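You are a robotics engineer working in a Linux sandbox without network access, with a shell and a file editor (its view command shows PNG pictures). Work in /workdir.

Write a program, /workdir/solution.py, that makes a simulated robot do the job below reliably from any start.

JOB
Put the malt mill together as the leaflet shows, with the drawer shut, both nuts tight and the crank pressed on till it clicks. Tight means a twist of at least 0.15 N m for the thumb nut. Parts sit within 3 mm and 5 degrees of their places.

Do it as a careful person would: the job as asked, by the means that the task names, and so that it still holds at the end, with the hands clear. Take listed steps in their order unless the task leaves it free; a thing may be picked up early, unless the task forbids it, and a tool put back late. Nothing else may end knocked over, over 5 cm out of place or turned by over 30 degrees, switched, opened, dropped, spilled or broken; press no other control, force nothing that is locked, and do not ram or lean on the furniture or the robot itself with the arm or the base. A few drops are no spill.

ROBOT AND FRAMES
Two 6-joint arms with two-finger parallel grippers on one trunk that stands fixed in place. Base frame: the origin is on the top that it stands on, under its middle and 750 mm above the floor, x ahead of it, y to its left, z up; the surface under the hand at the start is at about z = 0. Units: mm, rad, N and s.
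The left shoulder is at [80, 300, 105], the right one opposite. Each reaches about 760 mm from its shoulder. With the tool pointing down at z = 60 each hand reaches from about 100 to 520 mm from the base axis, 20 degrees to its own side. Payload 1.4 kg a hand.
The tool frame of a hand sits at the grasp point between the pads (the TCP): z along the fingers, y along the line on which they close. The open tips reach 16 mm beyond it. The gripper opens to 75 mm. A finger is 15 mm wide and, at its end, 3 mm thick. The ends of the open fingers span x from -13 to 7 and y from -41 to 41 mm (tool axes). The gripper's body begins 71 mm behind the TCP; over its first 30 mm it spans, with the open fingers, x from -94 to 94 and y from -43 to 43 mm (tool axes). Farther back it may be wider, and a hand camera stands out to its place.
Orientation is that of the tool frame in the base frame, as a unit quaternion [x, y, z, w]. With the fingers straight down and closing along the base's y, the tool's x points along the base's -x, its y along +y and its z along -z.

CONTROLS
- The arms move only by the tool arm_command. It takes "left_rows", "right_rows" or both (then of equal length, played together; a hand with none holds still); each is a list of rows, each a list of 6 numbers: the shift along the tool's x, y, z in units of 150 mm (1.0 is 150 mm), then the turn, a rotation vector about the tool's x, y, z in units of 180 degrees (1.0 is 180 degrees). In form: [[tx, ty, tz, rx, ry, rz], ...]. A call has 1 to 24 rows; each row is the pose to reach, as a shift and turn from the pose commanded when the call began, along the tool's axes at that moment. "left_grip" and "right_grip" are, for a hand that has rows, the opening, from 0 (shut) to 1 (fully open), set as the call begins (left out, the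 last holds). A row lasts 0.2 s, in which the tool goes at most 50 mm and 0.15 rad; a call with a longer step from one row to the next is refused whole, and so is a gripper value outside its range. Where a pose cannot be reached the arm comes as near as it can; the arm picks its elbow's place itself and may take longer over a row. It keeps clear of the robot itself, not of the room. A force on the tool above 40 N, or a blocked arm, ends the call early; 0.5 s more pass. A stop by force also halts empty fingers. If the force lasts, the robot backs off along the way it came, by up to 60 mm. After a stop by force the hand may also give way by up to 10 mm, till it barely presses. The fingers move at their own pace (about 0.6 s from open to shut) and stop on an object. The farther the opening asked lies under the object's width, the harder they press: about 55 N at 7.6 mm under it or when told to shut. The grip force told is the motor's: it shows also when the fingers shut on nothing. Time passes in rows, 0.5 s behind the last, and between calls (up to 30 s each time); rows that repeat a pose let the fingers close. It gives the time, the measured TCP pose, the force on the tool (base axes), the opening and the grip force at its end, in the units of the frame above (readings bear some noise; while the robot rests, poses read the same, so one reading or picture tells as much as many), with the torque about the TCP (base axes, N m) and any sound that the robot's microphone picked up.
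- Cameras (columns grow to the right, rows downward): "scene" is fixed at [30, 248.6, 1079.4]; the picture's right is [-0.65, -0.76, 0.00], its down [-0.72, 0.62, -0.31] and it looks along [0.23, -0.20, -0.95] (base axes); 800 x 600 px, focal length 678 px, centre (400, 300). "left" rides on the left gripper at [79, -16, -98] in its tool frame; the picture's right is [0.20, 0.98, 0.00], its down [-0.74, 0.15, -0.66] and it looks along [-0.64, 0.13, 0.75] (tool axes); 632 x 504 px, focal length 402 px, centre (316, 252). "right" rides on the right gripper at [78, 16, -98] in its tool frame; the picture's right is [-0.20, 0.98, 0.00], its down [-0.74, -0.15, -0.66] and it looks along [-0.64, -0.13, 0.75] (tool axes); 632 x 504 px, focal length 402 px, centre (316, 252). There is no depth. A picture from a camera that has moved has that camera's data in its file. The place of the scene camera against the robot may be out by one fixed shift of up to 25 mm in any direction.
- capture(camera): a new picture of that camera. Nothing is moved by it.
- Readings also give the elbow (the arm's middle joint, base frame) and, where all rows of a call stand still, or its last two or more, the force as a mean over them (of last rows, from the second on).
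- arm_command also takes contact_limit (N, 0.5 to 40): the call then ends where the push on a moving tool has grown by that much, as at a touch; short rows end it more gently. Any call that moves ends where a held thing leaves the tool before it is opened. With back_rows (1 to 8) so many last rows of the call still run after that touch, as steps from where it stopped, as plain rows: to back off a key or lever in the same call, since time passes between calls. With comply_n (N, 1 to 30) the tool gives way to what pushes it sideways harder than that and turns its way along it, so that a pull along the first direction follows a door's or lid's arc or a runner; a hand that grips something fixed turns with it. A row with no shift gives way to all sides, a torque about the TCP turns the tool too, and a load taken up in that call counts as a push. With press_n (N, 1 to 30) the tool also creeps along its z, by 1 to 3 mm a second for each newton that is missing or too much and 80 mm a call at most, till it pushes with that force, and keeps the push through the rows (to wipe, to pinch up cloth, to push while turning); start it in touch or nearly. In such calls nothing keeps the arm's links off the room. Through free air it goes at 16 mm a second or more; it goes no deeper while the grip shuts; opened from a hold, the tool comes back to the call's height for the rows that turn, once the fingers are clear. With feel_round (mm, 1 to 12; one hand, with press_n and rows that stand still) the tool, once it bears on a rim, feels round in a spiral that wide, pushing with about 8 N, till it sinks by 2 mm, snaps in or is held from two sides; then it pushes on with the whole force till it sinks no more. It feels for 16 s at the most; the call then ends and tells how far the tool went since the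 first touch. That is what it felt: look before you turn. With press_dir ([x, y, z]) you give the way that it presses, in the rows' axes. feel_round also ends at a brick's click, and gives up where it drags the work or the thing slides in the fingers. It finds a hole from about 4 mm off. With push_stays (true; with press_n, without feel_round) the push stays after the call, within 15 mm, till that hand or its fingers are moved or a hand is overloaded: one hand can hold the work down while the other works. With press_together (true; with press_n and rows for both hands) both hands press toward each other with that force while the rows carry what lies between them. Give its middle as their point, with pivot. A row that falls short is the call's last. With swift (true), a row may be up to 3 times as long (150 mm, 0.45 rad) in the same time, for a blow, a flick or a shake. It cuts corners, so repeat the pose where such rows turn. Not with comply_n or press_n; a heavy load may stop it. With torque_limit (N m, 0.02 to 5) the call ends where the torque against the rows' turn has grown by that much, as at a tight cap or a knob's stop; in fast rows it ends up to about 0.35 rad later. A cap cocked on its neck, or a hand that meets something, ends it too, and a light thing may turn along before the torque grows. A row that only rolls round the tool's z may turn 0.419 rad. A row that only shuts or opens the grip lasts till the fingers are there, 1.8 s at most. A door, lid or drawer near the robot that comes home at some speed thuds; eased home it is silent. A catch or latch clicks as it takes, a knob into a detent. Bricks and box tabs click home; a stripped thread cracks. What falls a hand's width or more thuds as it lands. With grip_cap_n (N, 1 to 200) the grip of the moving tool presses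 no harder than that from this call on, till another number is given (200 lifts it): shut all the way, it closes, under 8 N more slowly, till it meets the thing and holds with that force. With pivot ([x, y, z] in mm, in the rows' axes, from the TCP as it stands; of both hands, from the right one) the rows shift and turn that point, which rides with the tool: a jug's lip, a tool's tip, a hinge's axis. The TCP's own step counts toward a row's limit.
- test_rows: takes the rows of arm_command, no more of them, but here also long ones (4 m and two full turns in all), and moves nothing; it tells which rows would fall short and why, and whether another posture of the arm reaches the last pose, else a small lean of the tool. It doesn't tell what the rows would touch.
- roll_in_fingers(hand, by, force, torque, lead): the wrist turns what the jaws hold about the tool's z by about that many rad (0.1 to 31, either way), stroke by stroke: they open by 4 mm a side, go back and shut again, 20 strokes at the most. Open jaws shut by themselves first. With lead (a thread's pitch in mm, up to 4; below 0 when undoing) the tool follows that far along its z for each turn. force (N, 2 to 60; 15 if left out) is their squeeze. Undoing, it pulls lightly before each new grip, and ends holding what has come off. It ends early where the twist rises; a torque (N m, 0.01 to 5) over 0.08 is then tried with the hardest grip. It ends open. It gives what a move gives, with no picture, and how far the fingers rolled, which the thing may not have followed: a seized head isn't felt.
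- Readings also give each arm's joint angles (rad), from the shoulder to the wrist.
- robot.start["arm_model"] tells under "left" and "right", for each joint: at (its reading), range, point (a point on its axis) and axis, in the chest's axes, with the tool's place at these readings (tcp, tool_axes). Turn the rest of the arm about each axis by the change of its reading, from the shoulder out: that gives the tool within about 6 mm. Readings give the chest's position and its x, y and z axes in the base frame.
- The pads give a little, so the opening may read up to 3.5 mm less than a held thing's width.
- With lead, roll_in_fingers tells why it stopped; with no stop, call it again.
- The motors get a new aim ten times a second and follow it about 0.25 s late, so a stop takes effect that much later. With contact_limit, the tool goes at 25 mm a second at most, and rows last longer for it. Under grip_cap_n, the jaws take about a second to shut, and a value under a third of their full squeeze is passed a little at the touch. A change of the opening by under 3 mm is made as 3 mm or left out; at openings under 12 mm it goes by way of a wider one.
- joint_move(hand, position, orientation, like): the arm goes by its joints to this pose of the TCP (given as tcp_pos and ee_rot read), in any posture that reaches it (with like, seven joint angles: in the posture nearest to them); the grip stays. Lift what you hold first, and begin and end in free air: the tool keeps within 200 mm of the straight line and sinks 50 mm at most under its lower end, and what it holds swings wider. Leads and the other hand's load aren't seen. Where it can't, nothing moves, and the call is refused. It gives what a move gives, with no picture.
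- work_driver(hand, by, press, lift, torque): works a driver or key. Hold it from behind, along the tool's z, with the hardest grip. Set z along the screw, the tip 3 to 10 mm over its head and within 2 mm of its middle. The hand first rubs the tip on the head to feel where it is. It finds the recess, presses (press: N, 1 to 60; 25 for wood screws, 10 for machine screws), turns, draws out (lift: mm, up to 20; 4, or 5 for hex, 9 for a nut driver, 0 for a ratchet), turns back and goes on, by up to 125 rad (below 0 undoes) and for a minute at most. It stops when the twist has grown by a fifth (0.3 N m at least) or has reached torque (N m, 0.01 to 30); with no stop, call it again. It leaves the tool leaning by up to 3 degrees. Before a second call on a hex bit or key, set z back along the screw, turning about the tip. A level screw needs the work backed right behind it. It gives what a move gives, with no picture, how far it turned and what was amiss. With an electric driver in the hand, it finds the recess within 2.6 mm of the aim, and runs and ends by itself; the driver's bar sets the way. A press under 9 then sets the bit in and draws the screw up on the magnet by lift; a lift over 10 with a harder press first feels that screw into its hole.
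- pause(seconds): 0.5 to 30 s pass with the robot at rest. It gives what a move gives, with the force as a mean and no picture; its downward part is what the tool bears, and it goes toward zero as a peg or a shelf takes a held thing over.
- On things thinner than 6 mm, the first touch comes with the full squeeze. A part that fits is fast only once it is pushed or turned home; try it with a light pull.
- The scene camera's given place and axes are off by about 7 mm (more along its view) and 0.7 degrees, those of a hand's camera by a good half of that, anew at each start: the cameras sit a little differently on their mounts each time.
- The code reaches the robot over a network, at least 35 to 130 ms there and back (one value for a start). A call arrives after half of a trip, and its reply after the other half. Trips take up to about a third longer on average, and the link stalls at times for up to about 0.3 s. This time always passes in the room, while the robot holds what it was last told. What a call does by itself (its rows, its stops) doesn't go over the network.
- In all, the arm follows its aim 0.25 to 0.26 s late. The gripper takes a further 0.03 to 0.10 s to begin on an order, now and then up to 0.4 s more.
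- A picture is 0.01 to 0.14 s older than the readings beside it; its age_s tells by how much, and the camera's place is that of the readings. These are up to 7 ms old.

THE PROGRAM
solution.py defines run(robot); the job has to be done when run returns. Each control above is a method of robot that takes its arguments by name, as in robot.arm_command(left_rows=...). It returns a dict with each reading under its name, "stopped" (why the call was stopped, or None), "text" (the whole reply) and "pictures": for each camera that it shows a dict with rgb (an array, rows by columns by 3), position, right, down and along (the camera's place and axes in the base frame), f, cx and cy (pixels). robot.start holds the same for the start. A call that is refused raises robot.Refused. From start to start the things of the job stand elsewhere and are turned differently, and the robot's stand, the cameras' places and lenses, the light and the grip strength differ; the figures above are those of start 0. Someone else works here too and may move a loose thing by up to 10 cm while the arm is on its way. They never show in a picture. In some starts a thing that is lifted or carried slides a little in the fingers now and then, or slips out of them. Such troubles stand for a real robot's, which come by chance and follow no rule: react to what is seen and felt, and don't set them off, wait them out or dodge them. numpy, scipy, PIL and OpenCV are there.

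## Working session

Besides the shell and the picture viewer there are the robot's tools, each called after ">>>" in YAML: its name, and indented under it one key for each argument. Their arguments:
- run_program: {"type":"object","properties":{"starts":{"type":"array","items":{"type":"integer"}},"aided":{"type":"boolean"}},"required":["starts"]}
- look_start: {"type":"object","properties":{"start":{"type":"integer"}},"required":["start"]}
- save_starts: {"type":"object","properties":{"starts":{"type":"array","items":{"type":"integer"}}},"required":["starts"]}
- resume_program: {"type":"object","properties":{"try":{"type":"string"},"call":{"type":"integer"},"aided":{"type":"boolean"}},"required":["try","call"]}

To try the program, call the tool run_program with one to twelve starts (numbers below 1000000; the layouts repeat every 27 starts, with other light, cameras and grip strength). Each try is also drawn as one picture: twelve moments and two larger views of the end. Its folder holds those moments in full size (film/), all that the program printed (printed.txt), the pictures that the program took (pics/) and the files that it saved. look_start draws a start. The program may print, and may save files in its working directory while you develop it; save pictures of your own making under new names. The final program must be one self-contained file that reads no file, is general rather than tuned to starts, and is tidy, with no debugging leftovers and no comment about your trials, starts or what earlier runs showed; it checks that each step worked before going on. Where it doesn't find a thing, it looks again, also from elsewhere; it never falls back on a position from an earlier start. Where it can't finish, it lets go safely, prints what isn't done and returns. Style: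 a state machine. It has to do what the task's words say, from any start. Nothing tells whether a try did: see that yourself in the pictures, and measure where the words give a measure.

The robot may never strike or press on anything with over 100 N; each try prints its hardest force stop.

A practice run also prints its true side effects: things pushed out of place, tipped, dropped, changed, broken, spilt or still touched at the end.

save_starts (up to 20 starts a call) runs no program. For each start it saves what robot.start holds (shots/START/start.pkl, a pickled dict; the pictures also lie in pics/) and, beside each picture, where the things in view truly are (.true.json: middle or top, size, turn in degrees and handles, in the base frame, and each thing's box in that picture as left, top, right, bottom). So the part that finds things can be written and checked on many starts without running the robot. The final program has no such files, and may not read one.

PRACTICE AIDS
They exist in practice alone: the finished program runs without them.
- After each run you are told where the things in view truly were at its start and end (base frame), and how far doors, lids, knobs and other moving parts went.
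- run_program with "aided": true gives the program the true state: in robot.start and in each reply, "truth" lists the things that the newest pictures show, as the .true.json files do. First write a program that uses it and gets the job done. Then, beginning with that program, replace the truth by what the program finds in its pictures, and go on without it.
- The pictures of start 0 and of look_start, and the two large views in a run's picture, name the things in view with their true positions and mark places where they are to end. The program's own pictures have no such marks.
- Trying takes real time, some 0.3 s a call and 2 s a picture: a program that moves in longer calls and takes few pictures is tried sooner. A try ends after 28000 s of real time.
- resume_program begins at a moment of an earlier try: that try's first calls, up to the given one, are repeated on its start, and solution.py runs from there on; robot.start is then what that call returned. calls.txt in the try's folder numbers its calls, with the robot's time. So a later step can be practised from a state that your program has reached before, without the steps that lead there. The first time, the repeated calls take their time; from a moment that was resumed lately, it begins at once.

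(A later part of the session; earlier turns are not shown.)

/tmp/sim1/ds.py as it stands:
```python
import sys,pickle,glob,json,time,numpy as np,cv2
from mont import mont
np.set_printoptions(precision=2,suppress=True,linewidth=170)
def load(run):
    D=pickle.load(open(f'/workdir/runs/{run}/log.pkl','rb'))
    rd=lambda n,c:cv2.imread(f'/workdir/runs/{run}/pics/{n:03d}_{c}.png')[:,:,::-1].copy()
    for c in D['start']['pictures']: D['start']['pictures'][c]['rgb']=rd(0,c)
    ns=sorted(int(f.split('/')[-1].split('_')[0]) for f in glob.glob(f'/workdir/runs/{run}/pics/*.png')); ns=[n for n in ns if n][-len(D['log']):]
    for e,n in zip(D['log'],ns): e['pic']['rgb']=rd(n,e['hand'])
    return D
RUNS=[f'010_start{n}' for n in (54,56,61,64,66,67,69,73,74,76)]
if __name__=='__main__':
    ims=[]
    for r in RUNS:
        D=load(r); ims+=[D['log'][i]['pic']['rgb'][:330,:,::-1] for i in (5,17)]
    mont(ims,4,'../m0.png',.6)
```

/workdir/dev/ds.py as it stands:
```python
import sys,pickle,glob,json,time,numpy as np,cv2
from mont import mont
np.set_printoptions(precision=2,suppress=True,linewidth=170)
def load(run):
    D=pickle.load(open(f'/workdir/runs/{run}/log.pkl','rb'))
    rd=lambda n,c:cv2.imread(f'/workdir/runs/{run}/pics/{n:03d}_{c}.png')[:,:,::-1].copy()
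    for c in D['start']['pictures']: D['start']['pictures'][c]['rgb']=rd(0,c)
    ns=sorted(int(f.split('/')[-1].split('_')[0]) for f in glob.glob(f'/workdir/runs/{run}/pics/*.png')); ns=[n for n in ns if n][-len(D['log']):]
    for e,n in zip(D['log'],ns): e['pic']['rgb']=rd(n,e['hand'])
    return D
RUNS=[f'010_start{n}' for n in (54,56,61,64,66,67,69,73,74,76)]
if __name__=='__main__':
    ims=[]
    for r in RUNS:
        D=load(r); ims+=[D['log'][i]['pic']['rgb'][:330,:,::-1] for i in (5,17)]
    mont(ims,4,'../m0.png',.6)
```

```bash
cd /workdir && cat src/80_skills.py
```

```text
# --------------------------------------------------------------------------------------- skills

SWEEP = 80 * DEG              # the first stroke on a nut
FRAME_FRICTION = 14
PITCH, NUT_TORQUE = 1.0, 0.25
DRAWER_ENTRY = [(4, -6, 4, 1), (4, 7, 4, 1), (-4, 7, -1, 1), (-5, 9, -2.5, 0.5), (-5, 13, -3, 0), (-4, 20, -2, 0), (1.4, 30, 1, 0)]


def drawer_at_mouth(side_gap, depth, top_gap, skew):
    """The drawer's pose on the frame, given by how an upper back corner stands in the mouth and how far that corner leads."""
    return pose((71.5 - side_gap, depth - 60, 60.4 - top_gap), skew * np.array([-12, 0, 8]) * DEG) @ pose((-70.1, -54.3, -51.1))


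class Worker(World):
    """The world, and the skills that change it."""

    def survey(self):
        for hand in self.hands:
            self.rise(hand)
        for hand in self.hands:
            self.park(hand)
        views = []
        for hand in self.hands:
            own = self.tour(hand, TABLE_SPOTS[TABLE_SPOTS[:, 1] * hand.side > -130], 11)
            self.park(hand)
            self.learn_mount(own[::2])
            views += own
        for view in views:
            view.place()
            view.overlook([])
        if not self.first_sight(views):
            raise Setback("the frame is not found")
        self.calibrate(views, [self.frame], ((0.6, 0.45), (0.45, 0.4), (0.3, 0.4), (0.25, 0.35)))
        self.face_frame(views)
        self.find(self.leaflet, views, (520, -250), (720, 250))
        large = [self.drawer, self.lid, self.hopper]
        for thing in large:
            self.find(thing, views)
        for board, side in zip(self.boards, (-1, 1)):
            self.find(board, views, (200, 275 * side - 175), (450, 275 * side + 175))
        self.calibrate(views, large + self.boards, ((0.3, 0.35), (0.15, 0.3)))
        self.find_rollers(views)
        for thing in (self.crank, *self.caps, *self.nuts):
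            self.find(thing, views)
        self.explored = True

    def neighbours(self, thing, point):
        """The other things that come near the point."""
        return [other for other in self.things if other.known and not other.rides_on(thing) and other is not self.leaflet
                and other.shape.heights(apply(inv(other.pose), point)[None]).min() < 50]

    def pick(self, move, thing):
        hand, pinch = move.hand, move.pinch
        if not hand.other.load:
            self.park(hand.other)
        hand.grip(pinch.wide)
        hand.travel(hand.model.solve(thing.pose @ move.grasp @ back(APPROACH)))
        for distance in (15, 0):
            tool = thing.pose @ move.grasp
            if thing not in self.look(hand, *self.neighbours(thing, tool[:3, 3]) * (distance > 0), thing) and not hand.other.load:
                thing.lose()
                raise Setback(f"the {thing.name} is not where it was")
            tool = thing.pose @ move.grasp
            if np.isinf(pick_costs(hand, thing, pinch, tool[None], need=0)[0]):
                hand.withdraw(hand.pose, APPROACH - 15 - 2 * distance)
                raise Setback(f"the {thing.name} has to be taken another way")
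            hand.line(tool @ back(distance), 10)
        hand.settle(tool, 0.8, 2)
        if thing is self.frame:      # it does not give way to the first finger, which must come gently
            hand.grip(0, 12)
        hand.grip(0)
        if not max(pinch.width - 4.5, 0.4 * pinch.width) < hand.opening < pinch.width + 2:
            hand.grip(pinch.wide)
            hand.withdraw(hand.pose, APPROACH)
            thing.doubt(NUDGED)
            raise Setback(f"the fingers missed the {thing.name}")
        to_thing = adjoint(inv(inv(hand.pose) @ thing.pose))
        thing.attach(hand.model, to_thing @ spread((0.4, 1.5, 0.4), np.array([2.5, 1.5, 2.5]) * DEG) @ to_thing.T)
        hand.load, hand.pinch, hand.other.load = thing, pinch, None

    def pass_over(self, passing):
        giver, thing = passing.giving.hand, passing.giving.hand.load
        self.park(giver.other)
        giver.travel(giver.model.solve(passing.place @ inv(thing.local)))
        self.pick(passing.taking, thing)
        giver.grip(giver.pinch.wide)
        giver.withdraw(giver.pose, APPROACH)
        self.look(giver.other, thing)

    def lift(self, hand, shift):
        top = pose(shift) @ hand.pose
        hand.line(top, 8)
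        hand.settle(top, 4, 2)
        self.look(hand, hand.load)

    def guide(self, hand, goal, way, step=4.0, give=np.inf, most=np.inf):
        """Takes the tool along `way` to the pose `goal` in short steps, making up for the lag after each.

        It stops where it trails by `give` mm or pushes with `most` N, and returns how far it is short of the goal.
        """
        hand.spring = np.zeros(6)
        for _ in range(60):
            left = (goal[:3, 3] - hand.pose[:3, 3]) @ way
            if TRACE and (VERBOSE or left < 0.4 or hand.lag @ way > give): print('      left %.1f' % left, 'off', hand.pose[:3, 3] - goal[:3, 3] + left * way, '%.1f' % (gap(goal, hand.pose)[1] / DEG), 'lag', hand.lag, 'F', hand.force.round())
            if left < 0.4 or hand.lag @ way > give or -hand.force @ way > most:
                break
            aim = pose(-way * max(left - step, 0)) @ goal
            if not hand.line(between(pose(way * min(left, step)) @ hand.pose, aim, 0.6)):
                break
        return (goal[:3, 3] - hand.pose[:3, 3]) @ way

    def hover(self, move, seat):
        """Brings the load to the outer end of the seat's way, and lines it up by what both cameras see."""
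        hand, thing = move.hand, move.hand.load
        things = list(dict.fromkeys([self.frame, seat.base, thing]))

        def tool(distance):
            return seat.along(move.home, distance) @ inv(thing.local)

        self.park(hand.other)
        outside = hand.model.solve(tool(seat.length + np.array([15, 10, 5, 0])))
        hand.travel(outside[np.argmax(joint_room(outside) > 0)])
        seen = self.look(hand, *things)
        spot = seat.along(move.home, seat.length)[:3, 3]
        sights = [unit(spot - hand.camera.pose[:3, 3])]
        for _ in range(2):
            seen += self.observe(hand.other, things, spot, [hand.model.solve(tool(move.short))], sights)
            if all(thing in seen for thing in things):
                break
            sights.append(unit(spot - hand.other.camera.pose[:3, 3]))
        if self.frame not in seen:
            self.frame.lose()
            raise Setback("the frame is not where it was")
        hand.line(tool(seat.length), 5)
        self.look(hand, *things)
        hand.settle(tool(seat.length), 1.2)

    def insert(self, move, seat, within=1.5):
        """Feeds the load into the seat; where it catches, it is drawn back a little and aimed anew."""
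        hand, thing = move.hand, move.hand.load
        way, aside = seat.way_in, np.zeros(3)
        for attempt in range(8):
            left = self.guide(hand, pose(aside) @ seat.along(move.home, move.short) @ inv(thing.local), way, give=3 + 3 * norm(way[:2]))
            if left < within:
                return
            for eye in (hand.other, hand):
                self.look(eye, *dict.fromkeys([self.frame, seat.base, thing]))
            if TRACE: print('    caught', log(inv(seat.along(move.home, move.short + left)) @ thing.pose) * np.repeat([1, 57.3], 3))
            hand.relax()
            hand.line(pose(-3 * way) @ hand.pose)
            aside = np.cross(way, RANDOM.normal(size=3)) * 0.15 * attempt
            hand.settle(pose(aside) @ seat.along(move.home, move.short + left + 3) @ inv(thing.local), 1.2)
        raise Setback(f"the {thing.name} does not go in")

    def enter_drawer(self, move, seat):
        """Leads the drawer in by an upper back corner, rests that in the mouth's corner and swings the rest in after it."""
        hand, way = move.hand, seat.way_in
        tools = self.frame.pose @ np.array([drawer_at_mouth(*stage) for stage in DRAWER_ENTRY]) @ inv(self.drawer.local)
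        hand.settle(tools[0], 1.2)
        hand.follow(hand.model.solve(tools[1:]), 0.12)
        for _ in range(3):
            left = (seat.along(move.home, move.short)[:3, 3] - self.drawer.pose[:3, 3]) @ way
            if TRACE: print('      left %.1f' % left, log(inv(seat.along(move.home, move.short + left)) @ self.drawer.pose) * np.repeat([1, 57.3], 3), 'F', hand.force.round())
            if left < 4:
                return
            hand.line(pose(min(left, 10) * way) @ hand.pose, 4)
        if left > 14:
            raise Setback("the drawer does not go in")

    def release(self, hand, onto, noise, retreat=RETREAT):
        thing, tool = hand.load, hand.pose
        hand.relax()
        thing.attach(onto, noise)
        hand.load = None
        hand.grip(hand.pinch.loose)
        hand.settle(tool, 1.5, 1)
        hand.withdraw(tool, retreat)

    def rests(self, thing):
        """Poses at which the thing can be put down, on the most open spots: a row for each side that it can lie on."""
        spots = np.array(list(itertools.product(range(140, 461, 10), range(-460, 461, 10), [0.0])))
        reach = norm((thing.shape.corners - thing.shape.pieces[0].mean(0))[:, :2]).max()
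        room = Floor(self.obstacles([thing]), over_boards=True).room(spots) - reach
        for board in self.boards:
            if board.known:
                outside = (np.abs(apply(inv(board.pose), spots))[:, :2] - board.shape.high[:2]).max(1)
                spots[outside < 0, 2] = board.pose[2, 3] + BOARD_TOP
                room[np.abs(outside) < 0.8 * reach + 5] = -np.inf
        worth = np.minimum(room, 45) + 0.4 * np.minimum(room, 130) - 0.08 * np.abs(norm(np.abs(spots[:, :2]) - LINK_ENDS[0, :2]) - 300) - 0.03 * norm(spots - thing.middle)
        chosen = []
        while len(chosen) < 7 and (not chosen or room[worth.argmax()] > 8 and worth.max() > -np.inf):
            chosen.append(spots[worth.argmax()])
            worth[norm(spots - chosen[-1]) < 110] = -np.inf
        lying = np.array([thing.shape.resting(up, np.inf)[0] for up in thing.shape.ups])
        return (pose(chosen)[:, None] @ about(Z, np.arange(24) * PI / 12)).reshape(-1, 4, 4) @ lying[:, None]

    def set_down(self, move, seat):
        hand, thing = move.hand, move.hand.load
        self.park(hand.other)
        hand.travel(hand.model.solve(seat.along(move.home, seat.length) @ inv(thing.local)))
        self.look(hand, *self.neighbours(thing, move.home[:3, 3]), thing)
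        self.guide(hand, seat.along(move.home, -4) @ inv(thing.local), -Z, give=2.5)
        self.release(hand, None, spread(1, 2 * DEG), APPROACH)
        thing.local = levelled(thing.pose, max(thing.shape.ups, key=lambda up: thing.pose[2, :3] @ up))
        if not self.look(hand, thing):
            thing.lose()

    def touch(self, move, thing):
        """Brings the shut fingertips to stand just before the thing."""
        hand, things = move.hand, dict.fromkeys([self.frame, thing])
        hand.grip(0)
        hand.travel(hand.model.solve(thing.pose @ move.grasp @ back(APPROACH)))
        self.look(hand, *things)
        hand.line(thing.pose @ move.grasp @ back(10), 10)
        self.look(hand, *things)
        hand.settle(thing.pose @ move.grasp, 1.5, 3)

    def push(self, thing, home, out, most):
        """Pushes a thing that is part way in its seat on the frame home with the fingertips, with `most` N at the most."""
        seat = Seat(self.frame, home, out * max((thing.local - home)[:3, 3] @ out, 1))
        move = plan(self.hands, thing, seat, POKES)
        if not move.hand:
            raise Setback(f"no hand can push the {thing.name}")
        hand, way = move.hand, seat.way_in
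        self.park(hand.other)
        self.touch(move, thing)
        left = self.guide(hand, pose((Poke.STAND_OFF + 8) * way) @ seat.along(home, 0) @ move.grasp, way, 6, most=most)
        hand.relax()
        hand.withdraw(pose(-8 * way) @ hand.pose, 20)
        thing.put(pose(max(left - 8, 0) * out) @ home, spread(1 + 2 * np.abs(out), DEG), self.frame)

    def back_up(self, hand):
        """Sets the hand's fingertips against the frame's far end, if they can get there.  Returns whether they did."""
        poke = POKES[FRAME][0]
        costs = pick_costs(hand, self.frame, poke, self.frame.pose @ poke.tools) + poke.cost
        for g in np.argsort(costs)[:min(np.isfinite(costs).sum(), 60)]:
            tool = self.frame.pose @ poke.tools[g]
            if hand.clearance(hand.model.solve(tool @ back(np.array([0, APPROACH]))), 0, [self.frame]).min() > 25:
                self.touch(Move(0, hand, poke, poke.tools[g], None, 0), self.frame)
                way = self.frame.pose[:3, 0]
                self.guide(hand, pose((Poke.STAND_OFF + 4) * way) @ self.frame.pose @ poke.tools[g], way, most=6)
                return True
        return False

    def press_on(self, move, seat):
        """Sets the crank on its shaft and presses ever harder till it clicks, the other hand pressing back on the frame."""
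        hand, way, self.sounds = move.hand, seat.way_in, ""
        self.insert(move, seat)
        backed = self.back_up(hand.other)
        start = hand.pose[:3, 3]
        try:
            for _ in range(20):
                push = -hand.force @ way
                if TRACE: print('      press %.1f %.1f' % (push, hand.other.force @ way), hand.pose[:3, 3] - start, hand.force.round())
                if "snap" in self.sounds or "click" in self.sounds:
                    return
                if push > 36 or (hand.pose[:3, 3] - start) @ way > 30:
                    break
                if backed and hand.other.force @ way < push - 9:
                    hand.other.bear(-4 * way, hand.other.pose[:3, 3] + 16 * hand.other.pose[:3, 2])
                hand.bear(3.5 * way, self.crank.pose[:3, 3])
            raise Setback("the crank does not click")
        finally:
            hand.relax(0.5)
            if backed:
                hand.other.relax()
                hand.other.withdraw(pose(8 * way) @ hand.other.pose, RETREAT)
            hand.relax()

    def drag(self, path):
        """Slides the frame by one of its rails along as much of the path as one grasp allows."""
        frame, pinch, best = self.frame, PINCHES[FRAME][0], (0, 0)
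        for hand in self.hands:
            costs = pick_costs(hand, frame, pinch, frame.pose @ pinch.tools)
            tools = path[::3] @ pinch.tools[:, None]
            strains, q = strain(hand, np.stack([tools, tools @ back(APPROACH)], 2))
            gains = np.isfinite(np.cumsum(strains, 1)).sum(1) - costs - 0.2 * np.where(np.isfinite(strains), strains, 0).max(1)
            for g in np.argsort(-gains)[:8]:
                if gains[g] > -np.inf:
                    postures = q[g, :max(np.isfinite(np.cumsum(strains[g])).sum(), 1), 0]
                    count = np.cumprod(hand.clearance(postures, pinch.wide, [frame, hand.other]) > 5).sum()
                    best = max(best, (gains[g] - len(postures) + count + 20, count, Move(0, hand, pinch, pinch.tools[g], None, 0)), key=lambda option: option[0])
        if best[1] < 2:
            raise Setback("no hand can slide the frame")
        _, count, move = best
        hand, start = move.hand, frame.pose
        self.pick(move, frame)
        path = (path if count == len(path[::3]) else path[:3 * count - 2]) @ inv(start) @ frame.pose
        grasp, more_force, more_twist = inv(frame.local), np.zeros(3), 0
        try:
            for k in range(0, len(path) - 1, 3):
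                part = path[k:k + 4]
                shift, turn = (part[-1] - part[0])[:3, 3], log(inv(part[0]) @ part[-1])[5] * Slides.ARM
                force, twist = (FRAME_FRICTION * value / np.hypot(norm(shift), turn) for value in (shift, turn))
                twist = (twist * Slides.ARM + np.cross(frame.pose[:3, 3] - hand.pose[:3, 3], force)[2]) / 1000
                moved = hand.exert(part[1:] @ grasp, force + more_force, (twist + more_twist) * Z)
                # The frame stays flat, however the tool gives; the lag tells how much more push it takes.
                aim = part[-1] @ grasp
                lag, askew = (aim - hand.pose)[:3, 3], log(aim @ inv(hand.pose))[3:]
                frame.local = inv(hand.pose) @ pose(aim[:3, 3] - lag * (1, 1, 0), -askew * Z) @ pose(-aim[:3, 3]) @ part[-1]
                more_force, more_twist = more_force + 0.25 * lag * (1, 1, 0), more_twist + 3 * askew[2]
                if TRACE: print('      drag lag', lag, askew / DEG, 'F', (force + more_force).round(), '%.1f' % (twist + more_twist), 'read', hand.force.round(), hand.torque, '%.1f' % hand.opening, dev_truth(self, frame))
                if not moved or norm(askew) > 9 * DEG or norm(lag) > 25 or lag[2] < -7 or norm(more_force) > 20:
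                    raise Setback("the frame does not slide as it should")
        finally:
            if hand.load:
                for _ in range(2):
                    hand.exert((frame.pose @ grasp)[None], np.zeros(3))
                hand.spring = np.zeros(6)
                frame.local = inv(hand.pose) @ pose(-frame.pose[2, 3] * Z) @ levelled(frame.pose)
                self.release(hand, None, spread(3, 3 * DEG), APPROACH)
                self.leave(frame)
                self.look(hand, frame)

    def twist(self, hand, axis, angle, pace=1.3):
        """Turns the tool clockwise round the z of the pose `axis`, bearing down a little.  Returns whether the twist grew tight."""
        shares = np.linspace(0, 1, 13)[1:]
        tools = axis @ pose(np.outer(shares, -Z), np.outer(shares, -angle * Z)) @ inv(axis) @ hand.pose
        return not hand.follow(hand.model.solve(tools), pace, torque_limit=NUT_TORQUE) and "torque" in hand.stopped

    def best_stroke(self, nut, home):
        """The Move that takes a nut, on its way down to `home`, where a long clockwise stroke begins, and that stroke's angle."""
        pinch, step, best = PINCHES[NUT][0], 5 * DEG, (0, NO_MOVE, 0)
        grasps = about(Z, -np.arange(72) * step) @ pinch.tools[np.abs(pinch.tools[:, 0, 1]) > 0.999][:, None]
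        tools = home @ pose(np.outer([0, 8], Z)) @ grasps[:, :, None]
        for hand in self.hands:
            costs, q = strain(hand, tools)
            rows = joint_room(q).min(-1) > 0.07
            costs[~rows] = np.inf
            if rows.any():
                costs[rows] += crowding(hand, q[rows, :1], pinch.wide, [nut], 1.5)
                gains = np.arange(40) - 0.3 * np.cumsum(np.stack([np.roll(costs, -k, 1) for k in range(40)], -1), -1)
                gains[np.isinf(strain(hand, tools @ back(RETREAT))[0])] = -np.inf
                g, start, count = np.unravel_index(gains.argmax(), gains.shape)
                best = max(best, (gains.max(), Move(0, hand, pinch, grasps[g, start], None, 0), count * step), key=lambda option: option[0])
        if best[2] < 45 * DEG:
            raise Setback("no hand can turn the nut")
        return best[1:]

    def screw(self, nut, home):
        """Runs a nut down its stud to `home` on the frame, stroke by stroke, till two strokes running stop at the full twist."""
        move, sweep = self.best_stroke(nut, self.frame.pose @ home)
        hand, width, stops = move.hand, move.pinch.width, 0
        if TRACE: print('   stroke', hand.name, sweep / DEG, lean(move.grasp))

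        def axis():
            return self.frame.pose @ pose(max((nut.local - home)[2, 3], 0) * Z) @ home

        self.park(hand.other)
        hand.grip(move.pinch.wide)
        hand.travel(hand.model.solve(axis() @ move.grasp @ back(RETREAT)))
        self.look(hand, self.frame, nut)
        hand.line(axis() @ move.grasp, 8)
        try:
            for count in range(int(11 * 2 * PI / sweep)):
                if count % 4 == 0:
                    self.look(hand, self.frame, nut)
                    if TRACE: print('      nut', count, (nut.local - home)[:3, 3], [t['centre'][2] for t in self.robot.now if 'nut' in t['name']], hand.force.round())
                hand.settle(axis() @ move.grasp, 2.5, 2)
                hand.grip(0)
                if not width - 4 < hand.opening < width + 2:
                    raise Setback("the fingers missed the nut")
                start = hand.pose
                stops = (stops + 1) * (self.twist(hand, axis(), 30 * DEG, 0.4) if stops else self.twist(hand, axis(), sweep))
                turned = gap(start, hand.pose)[1]
                nut.local = pose(-turned * PITCH / (2 * PI) * Z) @ nut.local
                nut.doubt(spread((0, 0, 0.15), 0))
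                if stops == 2:
                    return
                hand.grip(move.pinch.wide - 4)
                hand.follow(hand.model.solve(axis() @ about(Z, np.linspace(-turned, 0, 13)[1:]) @ move.grasp), 1.3)
            raise Setback("the nut does not come tight")
        finally:
            hand.grip(move.pinch.wide)
            hand.follow([hand.raised(hand.model.q, 25)], 0.3)
```

```bash
cd /workdir && cat src/90_job.py; cat src/dev_hooks.py; cat dev/ed.py
```

```text
# ------------------------------------------------------------------------------------------ job

DRAWER_HOME, CRANK_HOME = pose((0, -9.7, 7.9)), pose((91.8, -SLOT_Y, AXLE_Z))
ROLLS = about(X, np.arange(-2, 3) * PI / 12)
TURNS = np.arange(-12, 12) * PI / 12


class Task:
    """One step of the leaflet: any one of the `parts` goes into the seat, by the skill `feed`, and is then made fast."""

    def __init__(self, label, parts, seat, feed, fasten=None, within=2.8):
        self.label, self.parts, self.seat, self.feed, self.fasten, self.within = label, parts, seat, feed, fasten, within
        self.part, self.fed, self.done, self.effort = None, False, False, 0

    def misfit(self):
        """The nearest of the seat's poses, and how far the part is from it in mm and rad, leaving out turns that do not matter."""
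        local, homes = inv(self.seat.base.pose) @ self.part.pose, self.seat.poses
        axes = [X] if self.part.shape is CRANK else [X, Y, Z] if self.part.shape.spin is None else [self.part.shape.spin]
        home = homes[gap(homes, local)[1].argmin()]
        return home, norm((local - home)[:3, 3]), max(norm((local - home)[:3, :3] @ axis) for axis in axes)


class Job(Worker):
    """The state machine: each state is a method that returns the next one."""
    PATIENCE = 90     # the effort spent on one task: a state counts 1, a setback 8

    def __init__(self, robot):
        super().__init__(robot)
        self.tasks = self.list_tasks()
        self.task, self.move, self.stand, self.stood_for = self.tasks[0], None, None, None
        self.misses = 0      # how often the present grasp has been tried at the seat
        self.state = self.look_round

    def list_tasks(self):
        frame, (drive, short) = self.frame, self.rollers
        slot_shorts = [0, 6, 11, 15, 18, 21]
        return [
            Task("the drawer", [self.drawer],
                 Seat(frame, DRAWER_HOME, -122 * Y, [45, 55, 65], detours=inv(DRAWER_HOME) @ drawer_at_mouth(*DRAWER_ENTRY[0])),
                 self.enter_drawer, self.shut_drawer),
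            Task("the drive roller", [drive], Seat(frame, pose((0, -SLOT_Y, AXLE_Z)) @ ROLLS, 46 * Z, slot_shorts), self.insert),
            Task("the short roller", [short], Seat(frame, pose((0, SLOT_Y, AXLE_Z)) @ HALF_TURN[:, None] @ ROLLS, 46 * Z, slot_shorts), self.insert),
            *(Task("a bearing cap", self.caps, Seat(frame, pose((x, 0, CHEEK_TOP)) @ HALF_TURN, 26 * Z, [0, 3, 6, 9]), self.insert)
              for x in (-STUD_X, STUD_X)),
            *(Task("a thumb nut", self.nuts, Seat(frame, pose((x, 0, 152.2)) @ about(Z, TURNS), 19 * Z, [8], detours=about(Z, -SWEEP), lean=50 * DEG),
                   self.start_nut, self.screw, 1.6) for x in (-STUD_X, STUD_X)),
            Task("the crank", [self.crank], Seat(drive, pose(92.3 * X) @ about(X, TURNS), 20 * X, [3], np.abs(TURNS)), self.press_on),
            Task("the hopper", [self.hopper], Seat(frame, pose(LEDGE_Z * Z) @ HALF_TURN, 82 * Z), self.insert),
            Task("the lid", [self.lid], Seat(self.hopper, pose(143 * Z) @ QUARTER_TURNS, 19 * Z), self.insert)]

    def run(self):
        while self.state:
            if TRACE: dev_state(self)
            self.task.effort += 1
            try:
                self.state = self.state()
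            except Setback as setback:
                print(f"{self.task.label}: {setback}")
                self.task.effort += 8
                self.state = self.choose
            if self.task.effort > self.PATIENCE and self.state == self.choose and not self.task.done:
                self.state = self.give_up

    @property
    def holder(self):
        return next((hand for hand in self.hands if hand.load), None)

    # ---- states

    def look_round(self):
        self.survey()
        for thing in self.things:
            if not thing.known and thing is not self.leaflet:
                thing.last_spot = self.boards[0].middle if self.boards[0].known else thing.last_spot
                with contextlib.suppress(Setback):
                    self.relocate(thing)
        return self.choose

    def choose(self):
        """Works out, from what is known, what is to be done next."""
        if not self.explored:
            return self.look_round
        task = next((task for task in self.tasks if not task.done), None)
        if not task and self.task is not self.tasks[0]:
            self.task = self.tasks[0]      # the drawer may have crept out meanwhile
            self.drawer.doubt(spread((0.3, 2, 0.3), 0.3 * DEG))
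            return self.check
        if not task:
            return self.finish
        self.task = task
        if not self.frame.known:
            self.relocate(self.frame)
        if self.holder:
            return self.carry
        if task.fed:
            return self.fasten if task.fasten else self.check
        task.parts = [part for part in task.parts if part not in self.fitted]
        for part in task.parts:
            if not part.known:
                self.relocate(part)
        if task in self.tasks[:2] and self.stood_for is not task:
            return self.stand_frame
        return self.fetch

    def stand_frame(self):
        """Slides the frame to where the drawer can be put in, and then to where the rest of the work is within reach."""
        slides = Slides(self.obstacles([self.frame]), self.frame.pose)
        if self.stand is None:
            work = self.work_stand(slides)
            self.stand = slides.stands[self.drawer_stand(slides, work) if self.task is self.tasks[0] else work]
            if TRACE: print('   stand', self.stand[:2, 3], log(self.stand)[5] / DEG, 'from', self.frame.pose[:2, 3], log(self.frame.pose)[5] / DEG)
        far, turn = gap(self.frame.pose, self.stand)
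        if far < 12 and turn < 7 * DEG:
            self.stand, self.stood_for = None, self.task
            return self.choose
        self.drag(slides.path(slides.nearest(self.stand)))
        return self.choose

    def fetch(self):
        """Picks up a part, with a grasp that takes it to its seat or else to a stopover."""
        task = self.task
        for thing in (*task.parts, task.seat.base):
            if thing.shape.spin is X:
                thing.relabel(about(X, np.arctan2(-thing.pose[2, 1], thing.pose[2, 2])))
        move, part = min(((plan(self.hands, part, task.seat), part) for part in task.parts), key=lambda option: option[0].cost)
        for thing in task.parts if move.cost > 2 * REGRASP_COST else []:
            option = cheapest([plan(self.hands, thing, stopovers(self.hands, thing, self.rests(thing), task.seat)),
                               *(plan_handover(hand, thing, task.seat) for hand in self.hands)])
            if option.cost < min(move.cost, NO_WAY):
                move, part = option, thing
        if not move.hand:
            raise Setback("no grasp is found")
        if TRACE: print('   fetch', part.name, '%.1f' % move.cost, move.hand.name, move.grasp[:3, 3], 'lean', lean(part.pose @ move.grasp), 'stopover' if move.cost > 6 else move.short)
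        task.part, self.misses = part, 0
        seated = part.rides_on(self.frame)
        self.pick(move, part)
        self.lift(move.hand, -task.seat.length * task.seat.way_in if seated else LIFT * Z)
        return self.carry

    def carry(self):
        """Takes what is held to its seat; if that cannot be done well, passes it to the other hand or puts it down to be taken anew."""
        hand, thing, seat = self.holder, self.holder.load, self.task.seat
        self.move = plan_held(hand, seat) if self.misses < 2 else NO_MOVE
        if self.move.cost > 2 * REGRASP_COST:
            rests = stopovers(self.hands, thing, self.rests(thing), seat)
            stopover = plan_held(hand, rests)
            passing = handover(thing, [Move(0, hand, hand.pinch, inv(thing.local), None, 0)] * (self.misses < 2), seat)
            if TRACE: print('   regrasp %.1f stopover %.1f passing %.1f' % (self.move.cost, stopover.cost, passing.cost), *([stopover.home[:3, 3], stopover.home[2, :3]] if stopover.hand else []))
            if passing.cost < min(stopover.cost, self.move.cost):
                self.misses += 1
                self.pass_over(passing)
                self.misses = 0
                return self.carry
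            if stopover.cost < self.move.cost:
                self.set_down(stopover, rests)
                return self.choose
        if np.isinf(self.move.cost):
            raise Setback("no place is found to put it down")
        self.misses += 1
        self.hover(self.move, seat)
        return self.feed

    def feed(self):
        task, move, seat, part = self.task, self.move, self.task.seat, self.task.part
        try:
            task.feed(move, seat)
        except Setback:
            if move.hand.load:
                move.hand.relax()
                left = (seat.along(move.home, seat.length) - part.pose)[:3, 3] @ seat.way_in
                self.lift(move.hand, left * seat.way_in)
            raise
        task.fed = True
        self.release(move.hand, self.frame, spread(0.7, DEG))
        if task.fasten:
            self.look(move.hand.other, self.frame, part)
            return self.fasten
        if part is self.crank:
            part.put(CRANK_HOME, spread(1.5, np.array([10, 1.5, 1.5]) * DEG), self.frame)
        else:
            part.put(move.home, spread(1.5, 1.5 * DEG), seat.base)
        return self.check

    def fasten(self):
        self.task.fasten(self.task.part, self.task.misfit()[0])
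        return self.check

    def check(self):
        """Measures the part on the mill, from as many places as it takes to be sure."""
        task, part, sights = self.task, self.task.part, []
        task.done, self.fitted = False, [thing for thing in self.fitted if thing is not part]
        for k, hand in enumerate(3 * sorted(self.hands, key=lambda hand: norm(hand.pose[:3, 3] - part.middle))):
            if k >= 2:
                self.park(hand.other)
            if part in (self.look(hand, self.frame, part) if k < 2 else self.observe(hand, [self.frame, part], part.middle, away_from=sights)):
                sights.append(unit(part.middle - hand.camera.pose[:3, 3]))
            home, far, turn = task.misfit()
            if k and sights and far < 0.7 * task.within and turn < 3 * DEG and np.trace(self.belief.cov(part.seen_from(self.frame)[1])[:3, :3]) < 1.5:
                break
        if not sights:
            part.lose()
            task.fed = False
            raise Setback("it is not in its seat")
        if TRACE: print('   check', k, len(sights), log(inv(task.seat.base.pose @ home) @ part.pose) * np.repeat([1, 57.3], 3))
        if far > task.within or turn > 4.5 * DEG:
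            task.fed = bool(task.fasten)
            raise Setback(f"it sits {far:.0f} mm and {turn / DEG:.0f} degrees off")
        if part.shape.spin is X:
            part.put(home, spread(0.4, 0.3 * DEG), self.frame)
        task.done = True
        self.fitted.append(part)
        return self.choose

    def give_up(self):
        """Puts down what is held and clears the hands."""
        with contextlib.suppress(Setback):
            if self.holder:
                seat = Seat(None, self.rests(self.holder.load), 25 * Z)
                move = plan_held(self.holder, seat)
                if np.isfinite(move.cost):
                    self.set_down(move, seat)
        return self.finish

    def finish(self):
        for hand in self.hands:
            with contextlib.suppress(Setback):
                self.park(hand)
        left = [task.label for task in self.tasks if not task.done]
        print("Not done: " + ", ".join(left) + "." if left else "The mill is put together.")

    # ---- where the frame is to stand

    def work_stand(self, slides):
        """The arm beside the rollers works best with the frame's length across its reach and the crank's end ahead."""
        side = np.sign(self.rollers[0].pose[1, 3]) if self.rollers[0].known else -1
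        out = slides.stands[:, :2, 3] - LINK_ENDS[0, :2] * (1, side)
        askew = np.arccos(np.clip((unit(out) * (slides.stands @ about(Z, -side * 80 * DEG))[:, :2, 0]).sum(1), -1, 1))
        return np.argmin(((norm(out) - 320) / 60) ** 2 + (askew / (15 * DEG)) ** 2 + (15 / np.maximum(slides.room, 1)) ** 2
                         + (np.maximum(190 - slides.stands[:, 0, 3], 0) / 30) ** 2 + slides.costs / 600)

    def drawer_stand(self, slides, work):
        """A stand, little off the way to the stand `work`, with room and reach for the drawer before its mouth."""
        room = np.minimum(slides.floor.room_round(slides.stands, (-75, 85), (-205, -60)), slides.room - 5)
        costs = np.where(room > 4, (slides.costs + slides.costs_from(work)) / 150 + 8 / np.maximum(room, 4), np.inf)
        best = np.inf, None
        for _ in range(50):
            k = costs.argmin()
            if costs[k] + 3.5 > best[0] or np.isinf(costs[k]):
                break
            with self.frame.supposed(slides.stands[k]):
                cost = costs[k] + min(plan(self.hands, self.drawer, self.task.seat).cost, 12)
                with self.drawer.supposed(self.task.seat.along(DRAWER_HOME, 55)):
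                    cost += plan(self.hands, self.drawer, Seat(self.frame, DRAWER_HOME, -55 * Y), POKES).cost
            best = min(best, (cost, k), key=lambda option: option[0])
            far, turn = gap(slides.stands[np.isfinite(costs)], slides.stands[k])
            costs[np.nonzero(np.isfinite(costs))[0][(far < 45) & (turn < 15 * DEG)]] = np.inf
        if best[1] is None:
            raise Setback("there is no room for it before the frame")
        return best[1]

    # ---- what some parts need beyond that

    def shut_drawer(self, drawer, home):
        self.push(drawer, home, -Y, 12)

    def start_nut(self, move, seat):
        self.insert(move, seat, 3)
        self.twist(move.hand, self.frame.pose @ move.home, SWEEP, 0.8)


def run(robot):
    Job(robot).run()


# ======================================================================= development only
import os, pickle, sys, time, glob
np.set_printoptions(precision=1, suppress=True, linewidth=190)
class Spy:
    """Counts calls, keeps truth and a light log."""
    def __init__(s, robot):
        s.robot, s.start, s.Refused, s.calls, s.log, s.last, s.now = robot, robot.start, robot.Refused, 0, [], robot.start, []
        s.note(robot.start)
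    def note(s, r):
        if r.get('truth'): s.now = r['truth']
    def __getattr__(s, name):
        if name.startswith('__') or name in ('robot', 'now'): raise AttributeError(name)
        def call(**kw):
            r = getattr(s.robot, name)(**kw); s.calls += 1; s.note(r)
            if name not in ('test_rows', 'capture'):
                s.last = r
                extra = {a: b for a, b in r.items() if a not in s.start and not any(w in a for w in ('joints allow', 'mean force', 'stops so far', 'stopped in', 'truth'))}
                if r['stopped'] or extra: print('  !', s.calls, str(r['stopped'])[:150], str(extra)[:260])
            return r
        return call
def dev_names(w):
    return {**{id(t): ('thing', i) for i, t in enumerate(w.things)}, **{id(h.model): ('model', i) for i, h in enumerate(w.hands)}}
class DevPickler(pickle.Pickler):
    def persistent_id(s, o):
        if isinstance(o, Spy): return 'spy'
        if isinstance(o, type) and globals().get(o.__name__) is o and o.__module__ == World.__module__: return 'class:' + o.__name__
        if isinstance(o, Shape): return 'shape:' + next((k for k, v in globals().items() if v is o), '')
        if isinstance(o, Pinch): return next('pinch:%d:%d' % (i, j) for i, l in enumerate(PINCHES.values()) for j, p in enumerate(l) if p is o)
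        if isinstance(o, (View, Fit, Poke)): return 'none'
def dev_load(path, spy):
    for n in ('feed_nut', 'press_crank'):
        if not hasattr(Job, n): setattr(Job, n, lambda s: 0)
    class U(pickle.Unpickler):
        def persistent_load(s, k):
            a = k.split(':')
            if a[0] == 'pinch': return list(PINCHES.values())[int(a[1])][int(a[2])]
            return spy if k == 'spy' else None if k == 'none' else globals().get(a[1])
    calls, w = U(open(path, 'rb')).load(); spy.calls = calls
    w.views = []; w.sounds = ''
    for h in w.hands: h.__dict__.pop('lag', 0)
    return w
def checkpoint(w, label):
    r = w.hear(w.robot.pause(seconds=0.5))
    DevPickler(open('ck_%d_%.2f.pkl' % (w.robot.calls, r['t']), 'wb')).dump((w.robot.calls, w))
    print('== CK', label, 'call', w.robot.calls, 't %.0f real %.0f' % (r['t'], time.time() - T0))
def dev_world(robot, kind):
    spy = Spy(robot)
    if robot.start['t'] < 1: return kind(spy), False
    found = []
    for f in glob.glob('/workdir/runs/*/ck_*.pkl'):
        if abs(float(f.split('_')[-1][:-4]) - robot.start['t']) < 1.5:
            w = dev_load(f, spy); found.append((sum(norm(h.told_pose[:3, 3] - robot.start[h.name + '_tcp_pos']) for h in w.hands), -os.path.getmtime(f), f))
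    f = min(found)[2]; w = dev_load(f, spy); w.hear(robot.start); print('resumed', f, round(min(found)[0], 1)); return w, True
T0 = time.time(); VERBOSE = False
def dev_draw(view, solids, name, scale=2):
    im = cv2.resize(np.ascontiguousarray(view.rgb[:, :, ::-1]), None, fx=scale, fy=scale, interpolation=cv2.INTER_CUBIC)
    for k, (sh, T) in enumerate(solids):
        I = sh.seen_edges(apply(inv(T), view.camera[:3, 3])); I = I[view.unhidden(apply(T, sh.edges[I]), view.blockers(solids[:k] + solids[k + 1:] + view.intruders))]
        for p in (view.lens.pixels(apply(inv(view.camera) @ T, sh.edges[I])) + .5) * scale: cv2.circle(im, (int(p[0]), int(p[1])), 1, (0, 0, 255), -1)
    cv2.imwrite(name, im)
def dev_trace(view, thing, fit):
    w = view.hand.world
    if not w.explored: return
    if not fit.good or fit.quality < .4 or norm(fit.off[:3]) > 2.5 or norm(fit.off[3:]) > 1.5 * DEG: print('    see', w.robot.calls, view.hand.name[0], thing.name, 'q %.2f a %d slack %.1f' % (fit.quality, fit.amount, fit.slack), fit.off * np.repeat([1, 57.3], 3), '' if fit.good else 'BAD')
    dev_draw(view, w.solids(), 'v%03d.jpg' % w.robot.calls)
    pickle.dump(dict(rgb=view.rgb, camera=view.camera, tool=view.tool, f=view.lens.f, opening=view.opening, things={t.name: t.pose for t in w.things if t.known}), open('v%03d.pkl' % w.robot.calls, 'wb'))
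TRACE = dev_trace
def tr(r, n): return [(t['centre'], t['yaw'], t['tilt']) for t in r.now if n in t['name']]
def err(t, home): return log(inv(home) @ t.local) * np.repeat([1, 57.3], 3)
def lean(T): return round(np.degrees(np.arccos(-T[2, 2])))
def dev_state(w):
    if w.state.__name__ in CK and not isinstance(w.robot.robot, FAKES): checkpoint(w, w.state.__name__ + ' ' + w.task.label)
CK = ('fetch', 'stand_frame', 'feed', 'fasten'); FAKES = ()
def run(robot):
    w, resumed = dev_world(robot, Job)
    if resumed: dev_renew(w)
    w.run()
def dev_renew(w):
    """New task table for an old checkpoint."""
    old, k, state, move, stood = w.tasks, w.tasks.index(w.task), w.state.__name__, w.move, w.stood_for and w.tasks.index(w.stood_for)
    w.tasks = w.list_tasks(); w.task = w.tasks[k]; w.stood_for = None if stood is None else w.tasks[stood]
    for a, b in zip(old, w.tasks): b.part, b.done, b.parts, b.fed = a.part, a.done, a.parts, getattr(a, 'fed', False)
    w.misses = 0; w.state = getattr(w, state); w.sounds = ''; w.fitted = [t.part for t in w.tasks if t.done]
def dev_truth(w, thing):
    if not DEEP: return ''
    w.robot.capture(camera='scene'); t = [t for t in w.robot.now if 'frame' in t['name']][0]
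    return 'true %s %s %s est %s %.1f' % (t['centre'], t['yaw'], t['tilt'], thing.pose[:2, 3], log(thing.pose)[5] / DEG)
DEEP = False
import os
def _p(f): return '/workdir/src/'+os.path.basename(f)
def sub(f,a,b):
    f=_p(f); s=open(f).read(); assert s.count(a)==1,(f,a[:60],s.count(a)); open(f,'w').write(s.replace(a,b))
def cut(f,a,b,new):
    f=_p(f); s=open(f).read(); assert s.count(a)==1,(f,a[:60],s.count(a)); i=s.index(a); j=len(s) if b is None else s.index(b,i+1); open(f,'w').write(s[:i]+new+s[j:])
def add(f,new):
    open(_p(f),'a').write(new)
M='50_motion.py'; W='60_world.py'; G='70_grasps.py'; K='80_skills.py'; J='90_job.py'; V='40_vision.py'; B='30_belief.py'; S='20_shapes.py'; H='dev_hooks.py'
```

```bash
cd /workdir && ls runs | tail -8; grep -nE "held up|  ! " runs/044_start7/printed.txt | cut -c1-330 | head -20; echo; grep -nE "held up|  ! " runs/044_start13/printed.txt | cut -c1-330 | head -20; echo; grep -nE "held up|  ! " runs/044_start2/printed.txt | cut -c1-300 | head -8; cat dev/det.py
```

```text
041_start4
042_start4
043_start0
044_start13
044_start2
044_start7
045_start2
046_start2
1:  ! 56 None {'left hand out of reach, approached as far as the arm can': 'row 5 (row 5: joint 4 at its end (1 is at the shoulder); short by 19.0 mm and 0.017 rad)'}
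17:  ! 113 None {'left hand out of reach, approached as far as the arm can': 'row 7 (row 7: joint 4 at its end (1 is at the shoulder); short by 14.0 mm and 0.087 rad)'}
77:  ! 368 None {'left hand out of reach, approached as far as the arm can': 'row 16 (row 16: joint 6 at its end (1 is at the shoulder); short by 6.0 mm and 0.087 rad)'}
78:  ! 369 None {'left hand out of reach, approached as far as the arm can': 'row 1 (row 1: joint 6 at its end (1 is at the shoulder); short by 6.0 mm and 0.087 rad)'}
79:  ! 370 None {'left hand out of reach, approached as far as the arm can': 'row 11 (row 11: joint 4 at its end (1 is at the shoulder); short by 8.0 mm and 0.052 rad)'}
80:  ! 371 None {'left hand out of reach, approached as far as the arm can': 'row 1 (row 1: joint 4 at its end (1 is at the shoulder); short by 6.0 mm and 0.052 rad)'}
81:the short roller: the left arm was held up on its way
89:  ! 388 None {'right hand out of reach, approached as far as the arm can': "row 3 (row 3: the arm would meet the robot's body; short by 3.0 mm and 0.0 rad)"}
90:  ! 389 None {'right hand out of reach, approached as far as the arm can': "row 1 (row 1: the arm would meet the robot's body; short by 4.0 mm and 0.0 rad)"}
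91:  ! 390 None {'right hand out of reach, approached as far as the arm can': "row 1 (row 1: the arm would meet the robot's body; short by 4.0 mm and 0.0 rad)"}
121:  ! 549 None {'left hand out of reach, approached as far as the arm can': 'row 12 (row 12: joint 6 at its end (1 is at the shoulder); short by 7.0 mm and 0.035 rad)'}
122:  ! 550 None {'left hand out of reach, approached as far as the arm can': 'row 1 (row 1: joint 6 at its end (1 is at the shoulder); short by 11.0 mm and 0.087 rad)'}
123:  ! 551 None {'left hand out of reach, approached as far as the arm can': 'row 3 (row 3: joint 4, 6 at its end (1 is at the shoulder); short by 9.0 mm and 0.035 rad)'}
124:a thumb nut: the left arm was held up on its way
142:  ! 664 stopped in row 14 (left hand): the torque grew by the amount asked; the commanded pose is now the measured one {}
144:  ! 669 stopped in row 3 (left hand): the torque grew by the amount asked; the commanded pose is now the measured one {}

1:  ! 57 None {'left hand out of reach, approached as far as the arm can': 'row 2 (row 2: joint 6 at its end (1 is at the shoulder); short by 6.0 mm and 0.052 rad)'}
8:  ! 87 stopped in row 1 (left hand): the force on the tool passed its limit at 40 N (the readings are from after the stop); the commanded pose is now the mea {}
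10:  ! 92 None {'left hand out of reach, approached as far as the arm can': "row 1 (row 1: the arm can't take that pose from this posture; short by 0.0 mm and 0.052 rad)"}
31:  ! 199 stopped in row 15 (left hand): the held thing left the tool; the commanded pose is now the measured one {'heard': 'thud'}
140:  ! 658 None {'left hand out of reach, approached as far as the arm can': 'row 10 (row 10: joint 4 at its end (1 is at the shoulder); short by 11.0 mm and 0.105 rad)'}
141:  ! 659 None {'left hand out of reach, approached as far as the arm can': 'row 1 (row 1: joint 4 at its end (1 is at the shoulder); short by 5.0 mm and 0.052 rad)'}
142:a thumb nut: the left arm was held up on its way
149:  ! 716 None {'left hand out of reach, approached as far as the arm can': 'row 18 (row 18: joint 6 at its end (1 is at the shoulder); short by 6.0 mm and 0.052 rad)'}
150:  ! 717 None {'left hand out of reach, approached as far as the arm can': 'row 1 (row 1: joint 6 at its end (1 is at the shoulder); short by 10.0 mm and 0.087 rad)'}
151:  ! 718 None {'left hand out of reach, approached as far as the arm can': "row 18 (row 18: the arm would meet the robot's body; short by 13.0 mm and 0.07 rad)"}
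152:  ! 719 None {'left hand out of reach, approached as far as the arm can': "row 1 (row 1: the arm would meet the robot's body; short by 9.0 mm and 0.052 rad)"}
153:a thumb nut: the left arm was held up on its way
159:  ! 776 None {'left hand out of reach, approached as far as the arm can': 'row 8 (row 8: joint 4 at its end (1 is at the shoulder); short by 7.0 mm and 0.052 rad)'}
160:a thumb nut: the left arm was held up on its way
163:  ! 797 stopped in row 6 (right hand): the held thing left the tool; the commanded pose is now the measured one {}
183:  ! 942 stopped in row 15 (left hand): the torque grew by the amount asked; the commanded pose is now the measured one {}
185:  ! 947 stopped in row 3 (left hand): the torque grew by the amount asked; the commanded pose is now the measured one {}

1:  ! 55 None {'left hand out of reach, approached as far as the arm can': 'row 19 (row 19: joint 6 at its end (1 is at the shoulder); short by 11.0 mm and 0.105 rad)'}
2:  ! 56 None {'left hand out of reach, approached as far as the arm can': 'row 1 (row 1: joint 6 at its end (1 is at the shoulder); short by 8.0 mm and 0.087 rad)'}
3:  ! 57 None {'left hand out of reach, approached as far as the arm can': 'row 20 (row 20: joint 4 at its end (1 is at the shoulder); short by 8.0 mm and 0.052 rad)'}
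4:  ! 58 None {'left hand out of reach, approached as far as the arm can': 'row 2 (row 2: joint 4 at its end (1 is at the shoulder); short by 9.0 mm and 0.052 rad)'}
22:  ! 114 stopped in row 3 (left hand): the held thing left the tool; the commanded pose is now the measured one {}
23:the drawer: the left arm was held up on its way
38:  ! 171 stopped in row 1 (left hand): the force on the tool passed its limit at 53 N (the readings are from after the stop); the commanded pose is now the mea {}
42:  ! 178 stopped in row 4 (left hand): the held thing left the tool; the commanded pose is now the measured one {}
from tru import *
for r in [RUNS[int(a)] for a in sys.argv[1:]] or RUNS:
    D=load(r); w=S.World(R0(D)); V=views(w,D); TR=truths(D); t0=time.time()
    for h in w.hands: w.learn_mount([v for v in V if v.hand is h][::2])
    for v in V: v.place(); v.overlook([])
    print(r,w.first_sight(V),'%.0fs'%(time.time()-t0),end=' ')
    if not w.frame.known: continue
    done=w.calibrate(V,[w.frame],((.6,.45),(.45,.4),(.3,.4),(.25,.35)))
    print([sum(v.hand is h for v,_ in done) for h in w.hands],'face %.3f'%w.face_frame(V),'%.0fs'%(time.time()-t0),end=' ')
    w.find(w.leaflet,V,(520,-250),(720,250))
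    for t in (w.drawer,w.lid,w.hopper): w.find(t,V)
    w.find(w.boards[0],V,(200,-450),(450,-100)); w.find(w.boards[1],V,(200,100),(450,450))
    done=w.calibrate(V,[w.drawer,w.lid,w.hopper,*w.boards],((.3,.35),(.15,.3)))
    w.find_rollers(V)
    for t in (w.crank,*w.caps,*w.nuts): w.find(t,V)
    print(len(done),'%.0fs'%(time.time()-t0))
    G=tpose([u for u in TR if 'frame' in u['name']][0])@inv(w.frame.pose); print('   gauge',log(G)*np.repeat([1,57.3],3),end=' ')
    if gap(G,np.eye(4))[1]>1: G=np.eye(4)
    for t in w.things[1:]:
        U=[u for u in TR if SH[u['name']] is t.shape]
        if not t.known: print(t.name,'NONE',t.merits,[u['centre'] for u in U],end='; '); continue
        print(t.name[:1]+t.name[-2:],'%.1f'%min([np.linalg.norm(apply(G,t.middle)-u['centre']) for u in U] or [-1]),t.merits[0],end='; ')
    print()
```

```bash
cd /workdir && ls runs/044_start7 | grep -v "^v[0-9]" | grep -v ^ck | head; sed -n 366,372p runs/044_start7/calls.txt | cut -c1-300; ls runs/044_start7/pics | sed -n 1,6p; cat runs/044_start7/pics/$(ls runs/044_start7/pics | grep json | sed -n 12p) | head -c 900; echo; cat dev/tru.py | head -40
```

```text
calls.txt
film
film.png
pics
printed.txt
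solution.py
366 674.7 s arm_command
367 674.8 s capture
368 681.9 s arm_command
369 682.7 s arm_command
370 685.5 s arm_command
371 686.3 s arm_command
372 689.3 s arm_command
000_left.json
000_left.png
000_right.json
000_right.png
000_scene.json
000_scene.png
{"position": [325.5, 260.8, 353.4], "right": [0.6844, -0.7067, 0.1791], "down": [-0.7266, -0.6812, 0.0888], "along": [0.0592, -0.1909, -0.9798], "f": 401.5, "cx": 316.0, "cy": 252.0, "age_s": 0.121}
from ds import *
sys.path.insert(0,'/workdir')
import solution as S
from solution import pose,about,X,Y,Z,DEG,PI,inv,apply,log,spread,gap
SH={'malt mill frame':S.FRAME,'short roller':S.SHORT_ROLLER,'drive roller':S.DRIVE_ROLLER,'bearing cap':S.CAP,'thumb nut':S.NUT,'mill crank':S.CRANK,'grist drawer':S.DRAWER,'mill hopper':S.HOPPER,'hopper lid':S.LID,'roller board':S.ROLLER_BOARD,'hopper board':S.HOPPER_BOARD,'malt mill leaflet':S.LEAFLET}
def truths(D):
    out=[]
    for tr in [D['start'].get('truth') or []]+[e['truth'] or [] for e in D['log']]:
        for t in tr:
            if t['name'] in SH and not any(o['name']==t['name'] and np.linalg.norm(np.subtract(o['centre'],t['centre']))<8 for o in out): out.append(t)
    return out
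def tpose(t):
    sh=SH[t['name']]; R=about(Z,t['yaw']*DEG)
    if 'roller' in t['name'] and 'board' not in t['name']: R=about(Z,PI/2)@R
    if 'crank' in t['name']: R=about(Z,-PI/2)@R@about(X,PI/2)
    return pose(t['centre'])@R@pose(-sh.middle)
class R0:
    def __init__(s,D): s.start=D['start']
def views(w,D):
    V=[]
    for e in D['log']:
        h=[h for h in w.hands if h.name==e['hand']][0]
        V.append(S.View(h,e['pic']['rgb'],S.joints_for(h.side,S.told_camera(e['pic'])@inv(h.told_mount)),e['r'][h.name+'_gripper_width']))
    return V
def overlay(v,solids,scale=1,col=(0,0,255),im=None):
    im=cv2.resize(np.ascontiguousarray(v.rgb[:,:,::-1]),None,fx=scale,fy=scale,interpolation=cv2.INTER_CUBIC) if im is None else im
    for k,(sh,T) in enumerate(solids):
        I=sh.seen_edges(apply(inv(T),v.camera[:3,3])); I=I[v.unhidden(apply(T,sh.edges[I]),v.blockers(solids[:k]+solids[k+1:]))]
        for p in (v.lens.pixels(apply(inv(v.camera)@T,sh.edges[I]))+.5)*scale: cv2.circle(im,(int(p[0]),int(p[1])),int(scale>=2),col,-1)
    return im
if __name__=='__main__':
  for r in RUNS:
    D=load(r); w=S.World(R0(D)); t0=time.time()
    for t in truths(D):
        if 'cap' in t['name'] or 'nut' in t['name'] or 'lid' in t['name']:
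            if t['tilt']>3: continue
        w.things.append(S.Thing(w.belief,t['name'],SH[t['name']],None,tpose(t),spread(.6,.5*DEG) if 'leaf' not in t['name'] else spread(5,2*DEG)))
    w.things.sort(key=lambda t:-t.shape.radius*(3 if 'frame' in t.name else 0 if 'leaf' in t.name else 1))
    V=views(w,D); Q={}; done=set()
    for h in w.hands: f=w.learn_mount([v for v in V if v.hand is h][::2]); print('  mount',round(f.quality,2),log(inv(h.told_mount)@h.camera.local)*np.repeat([1,57.3],3),end='')
```

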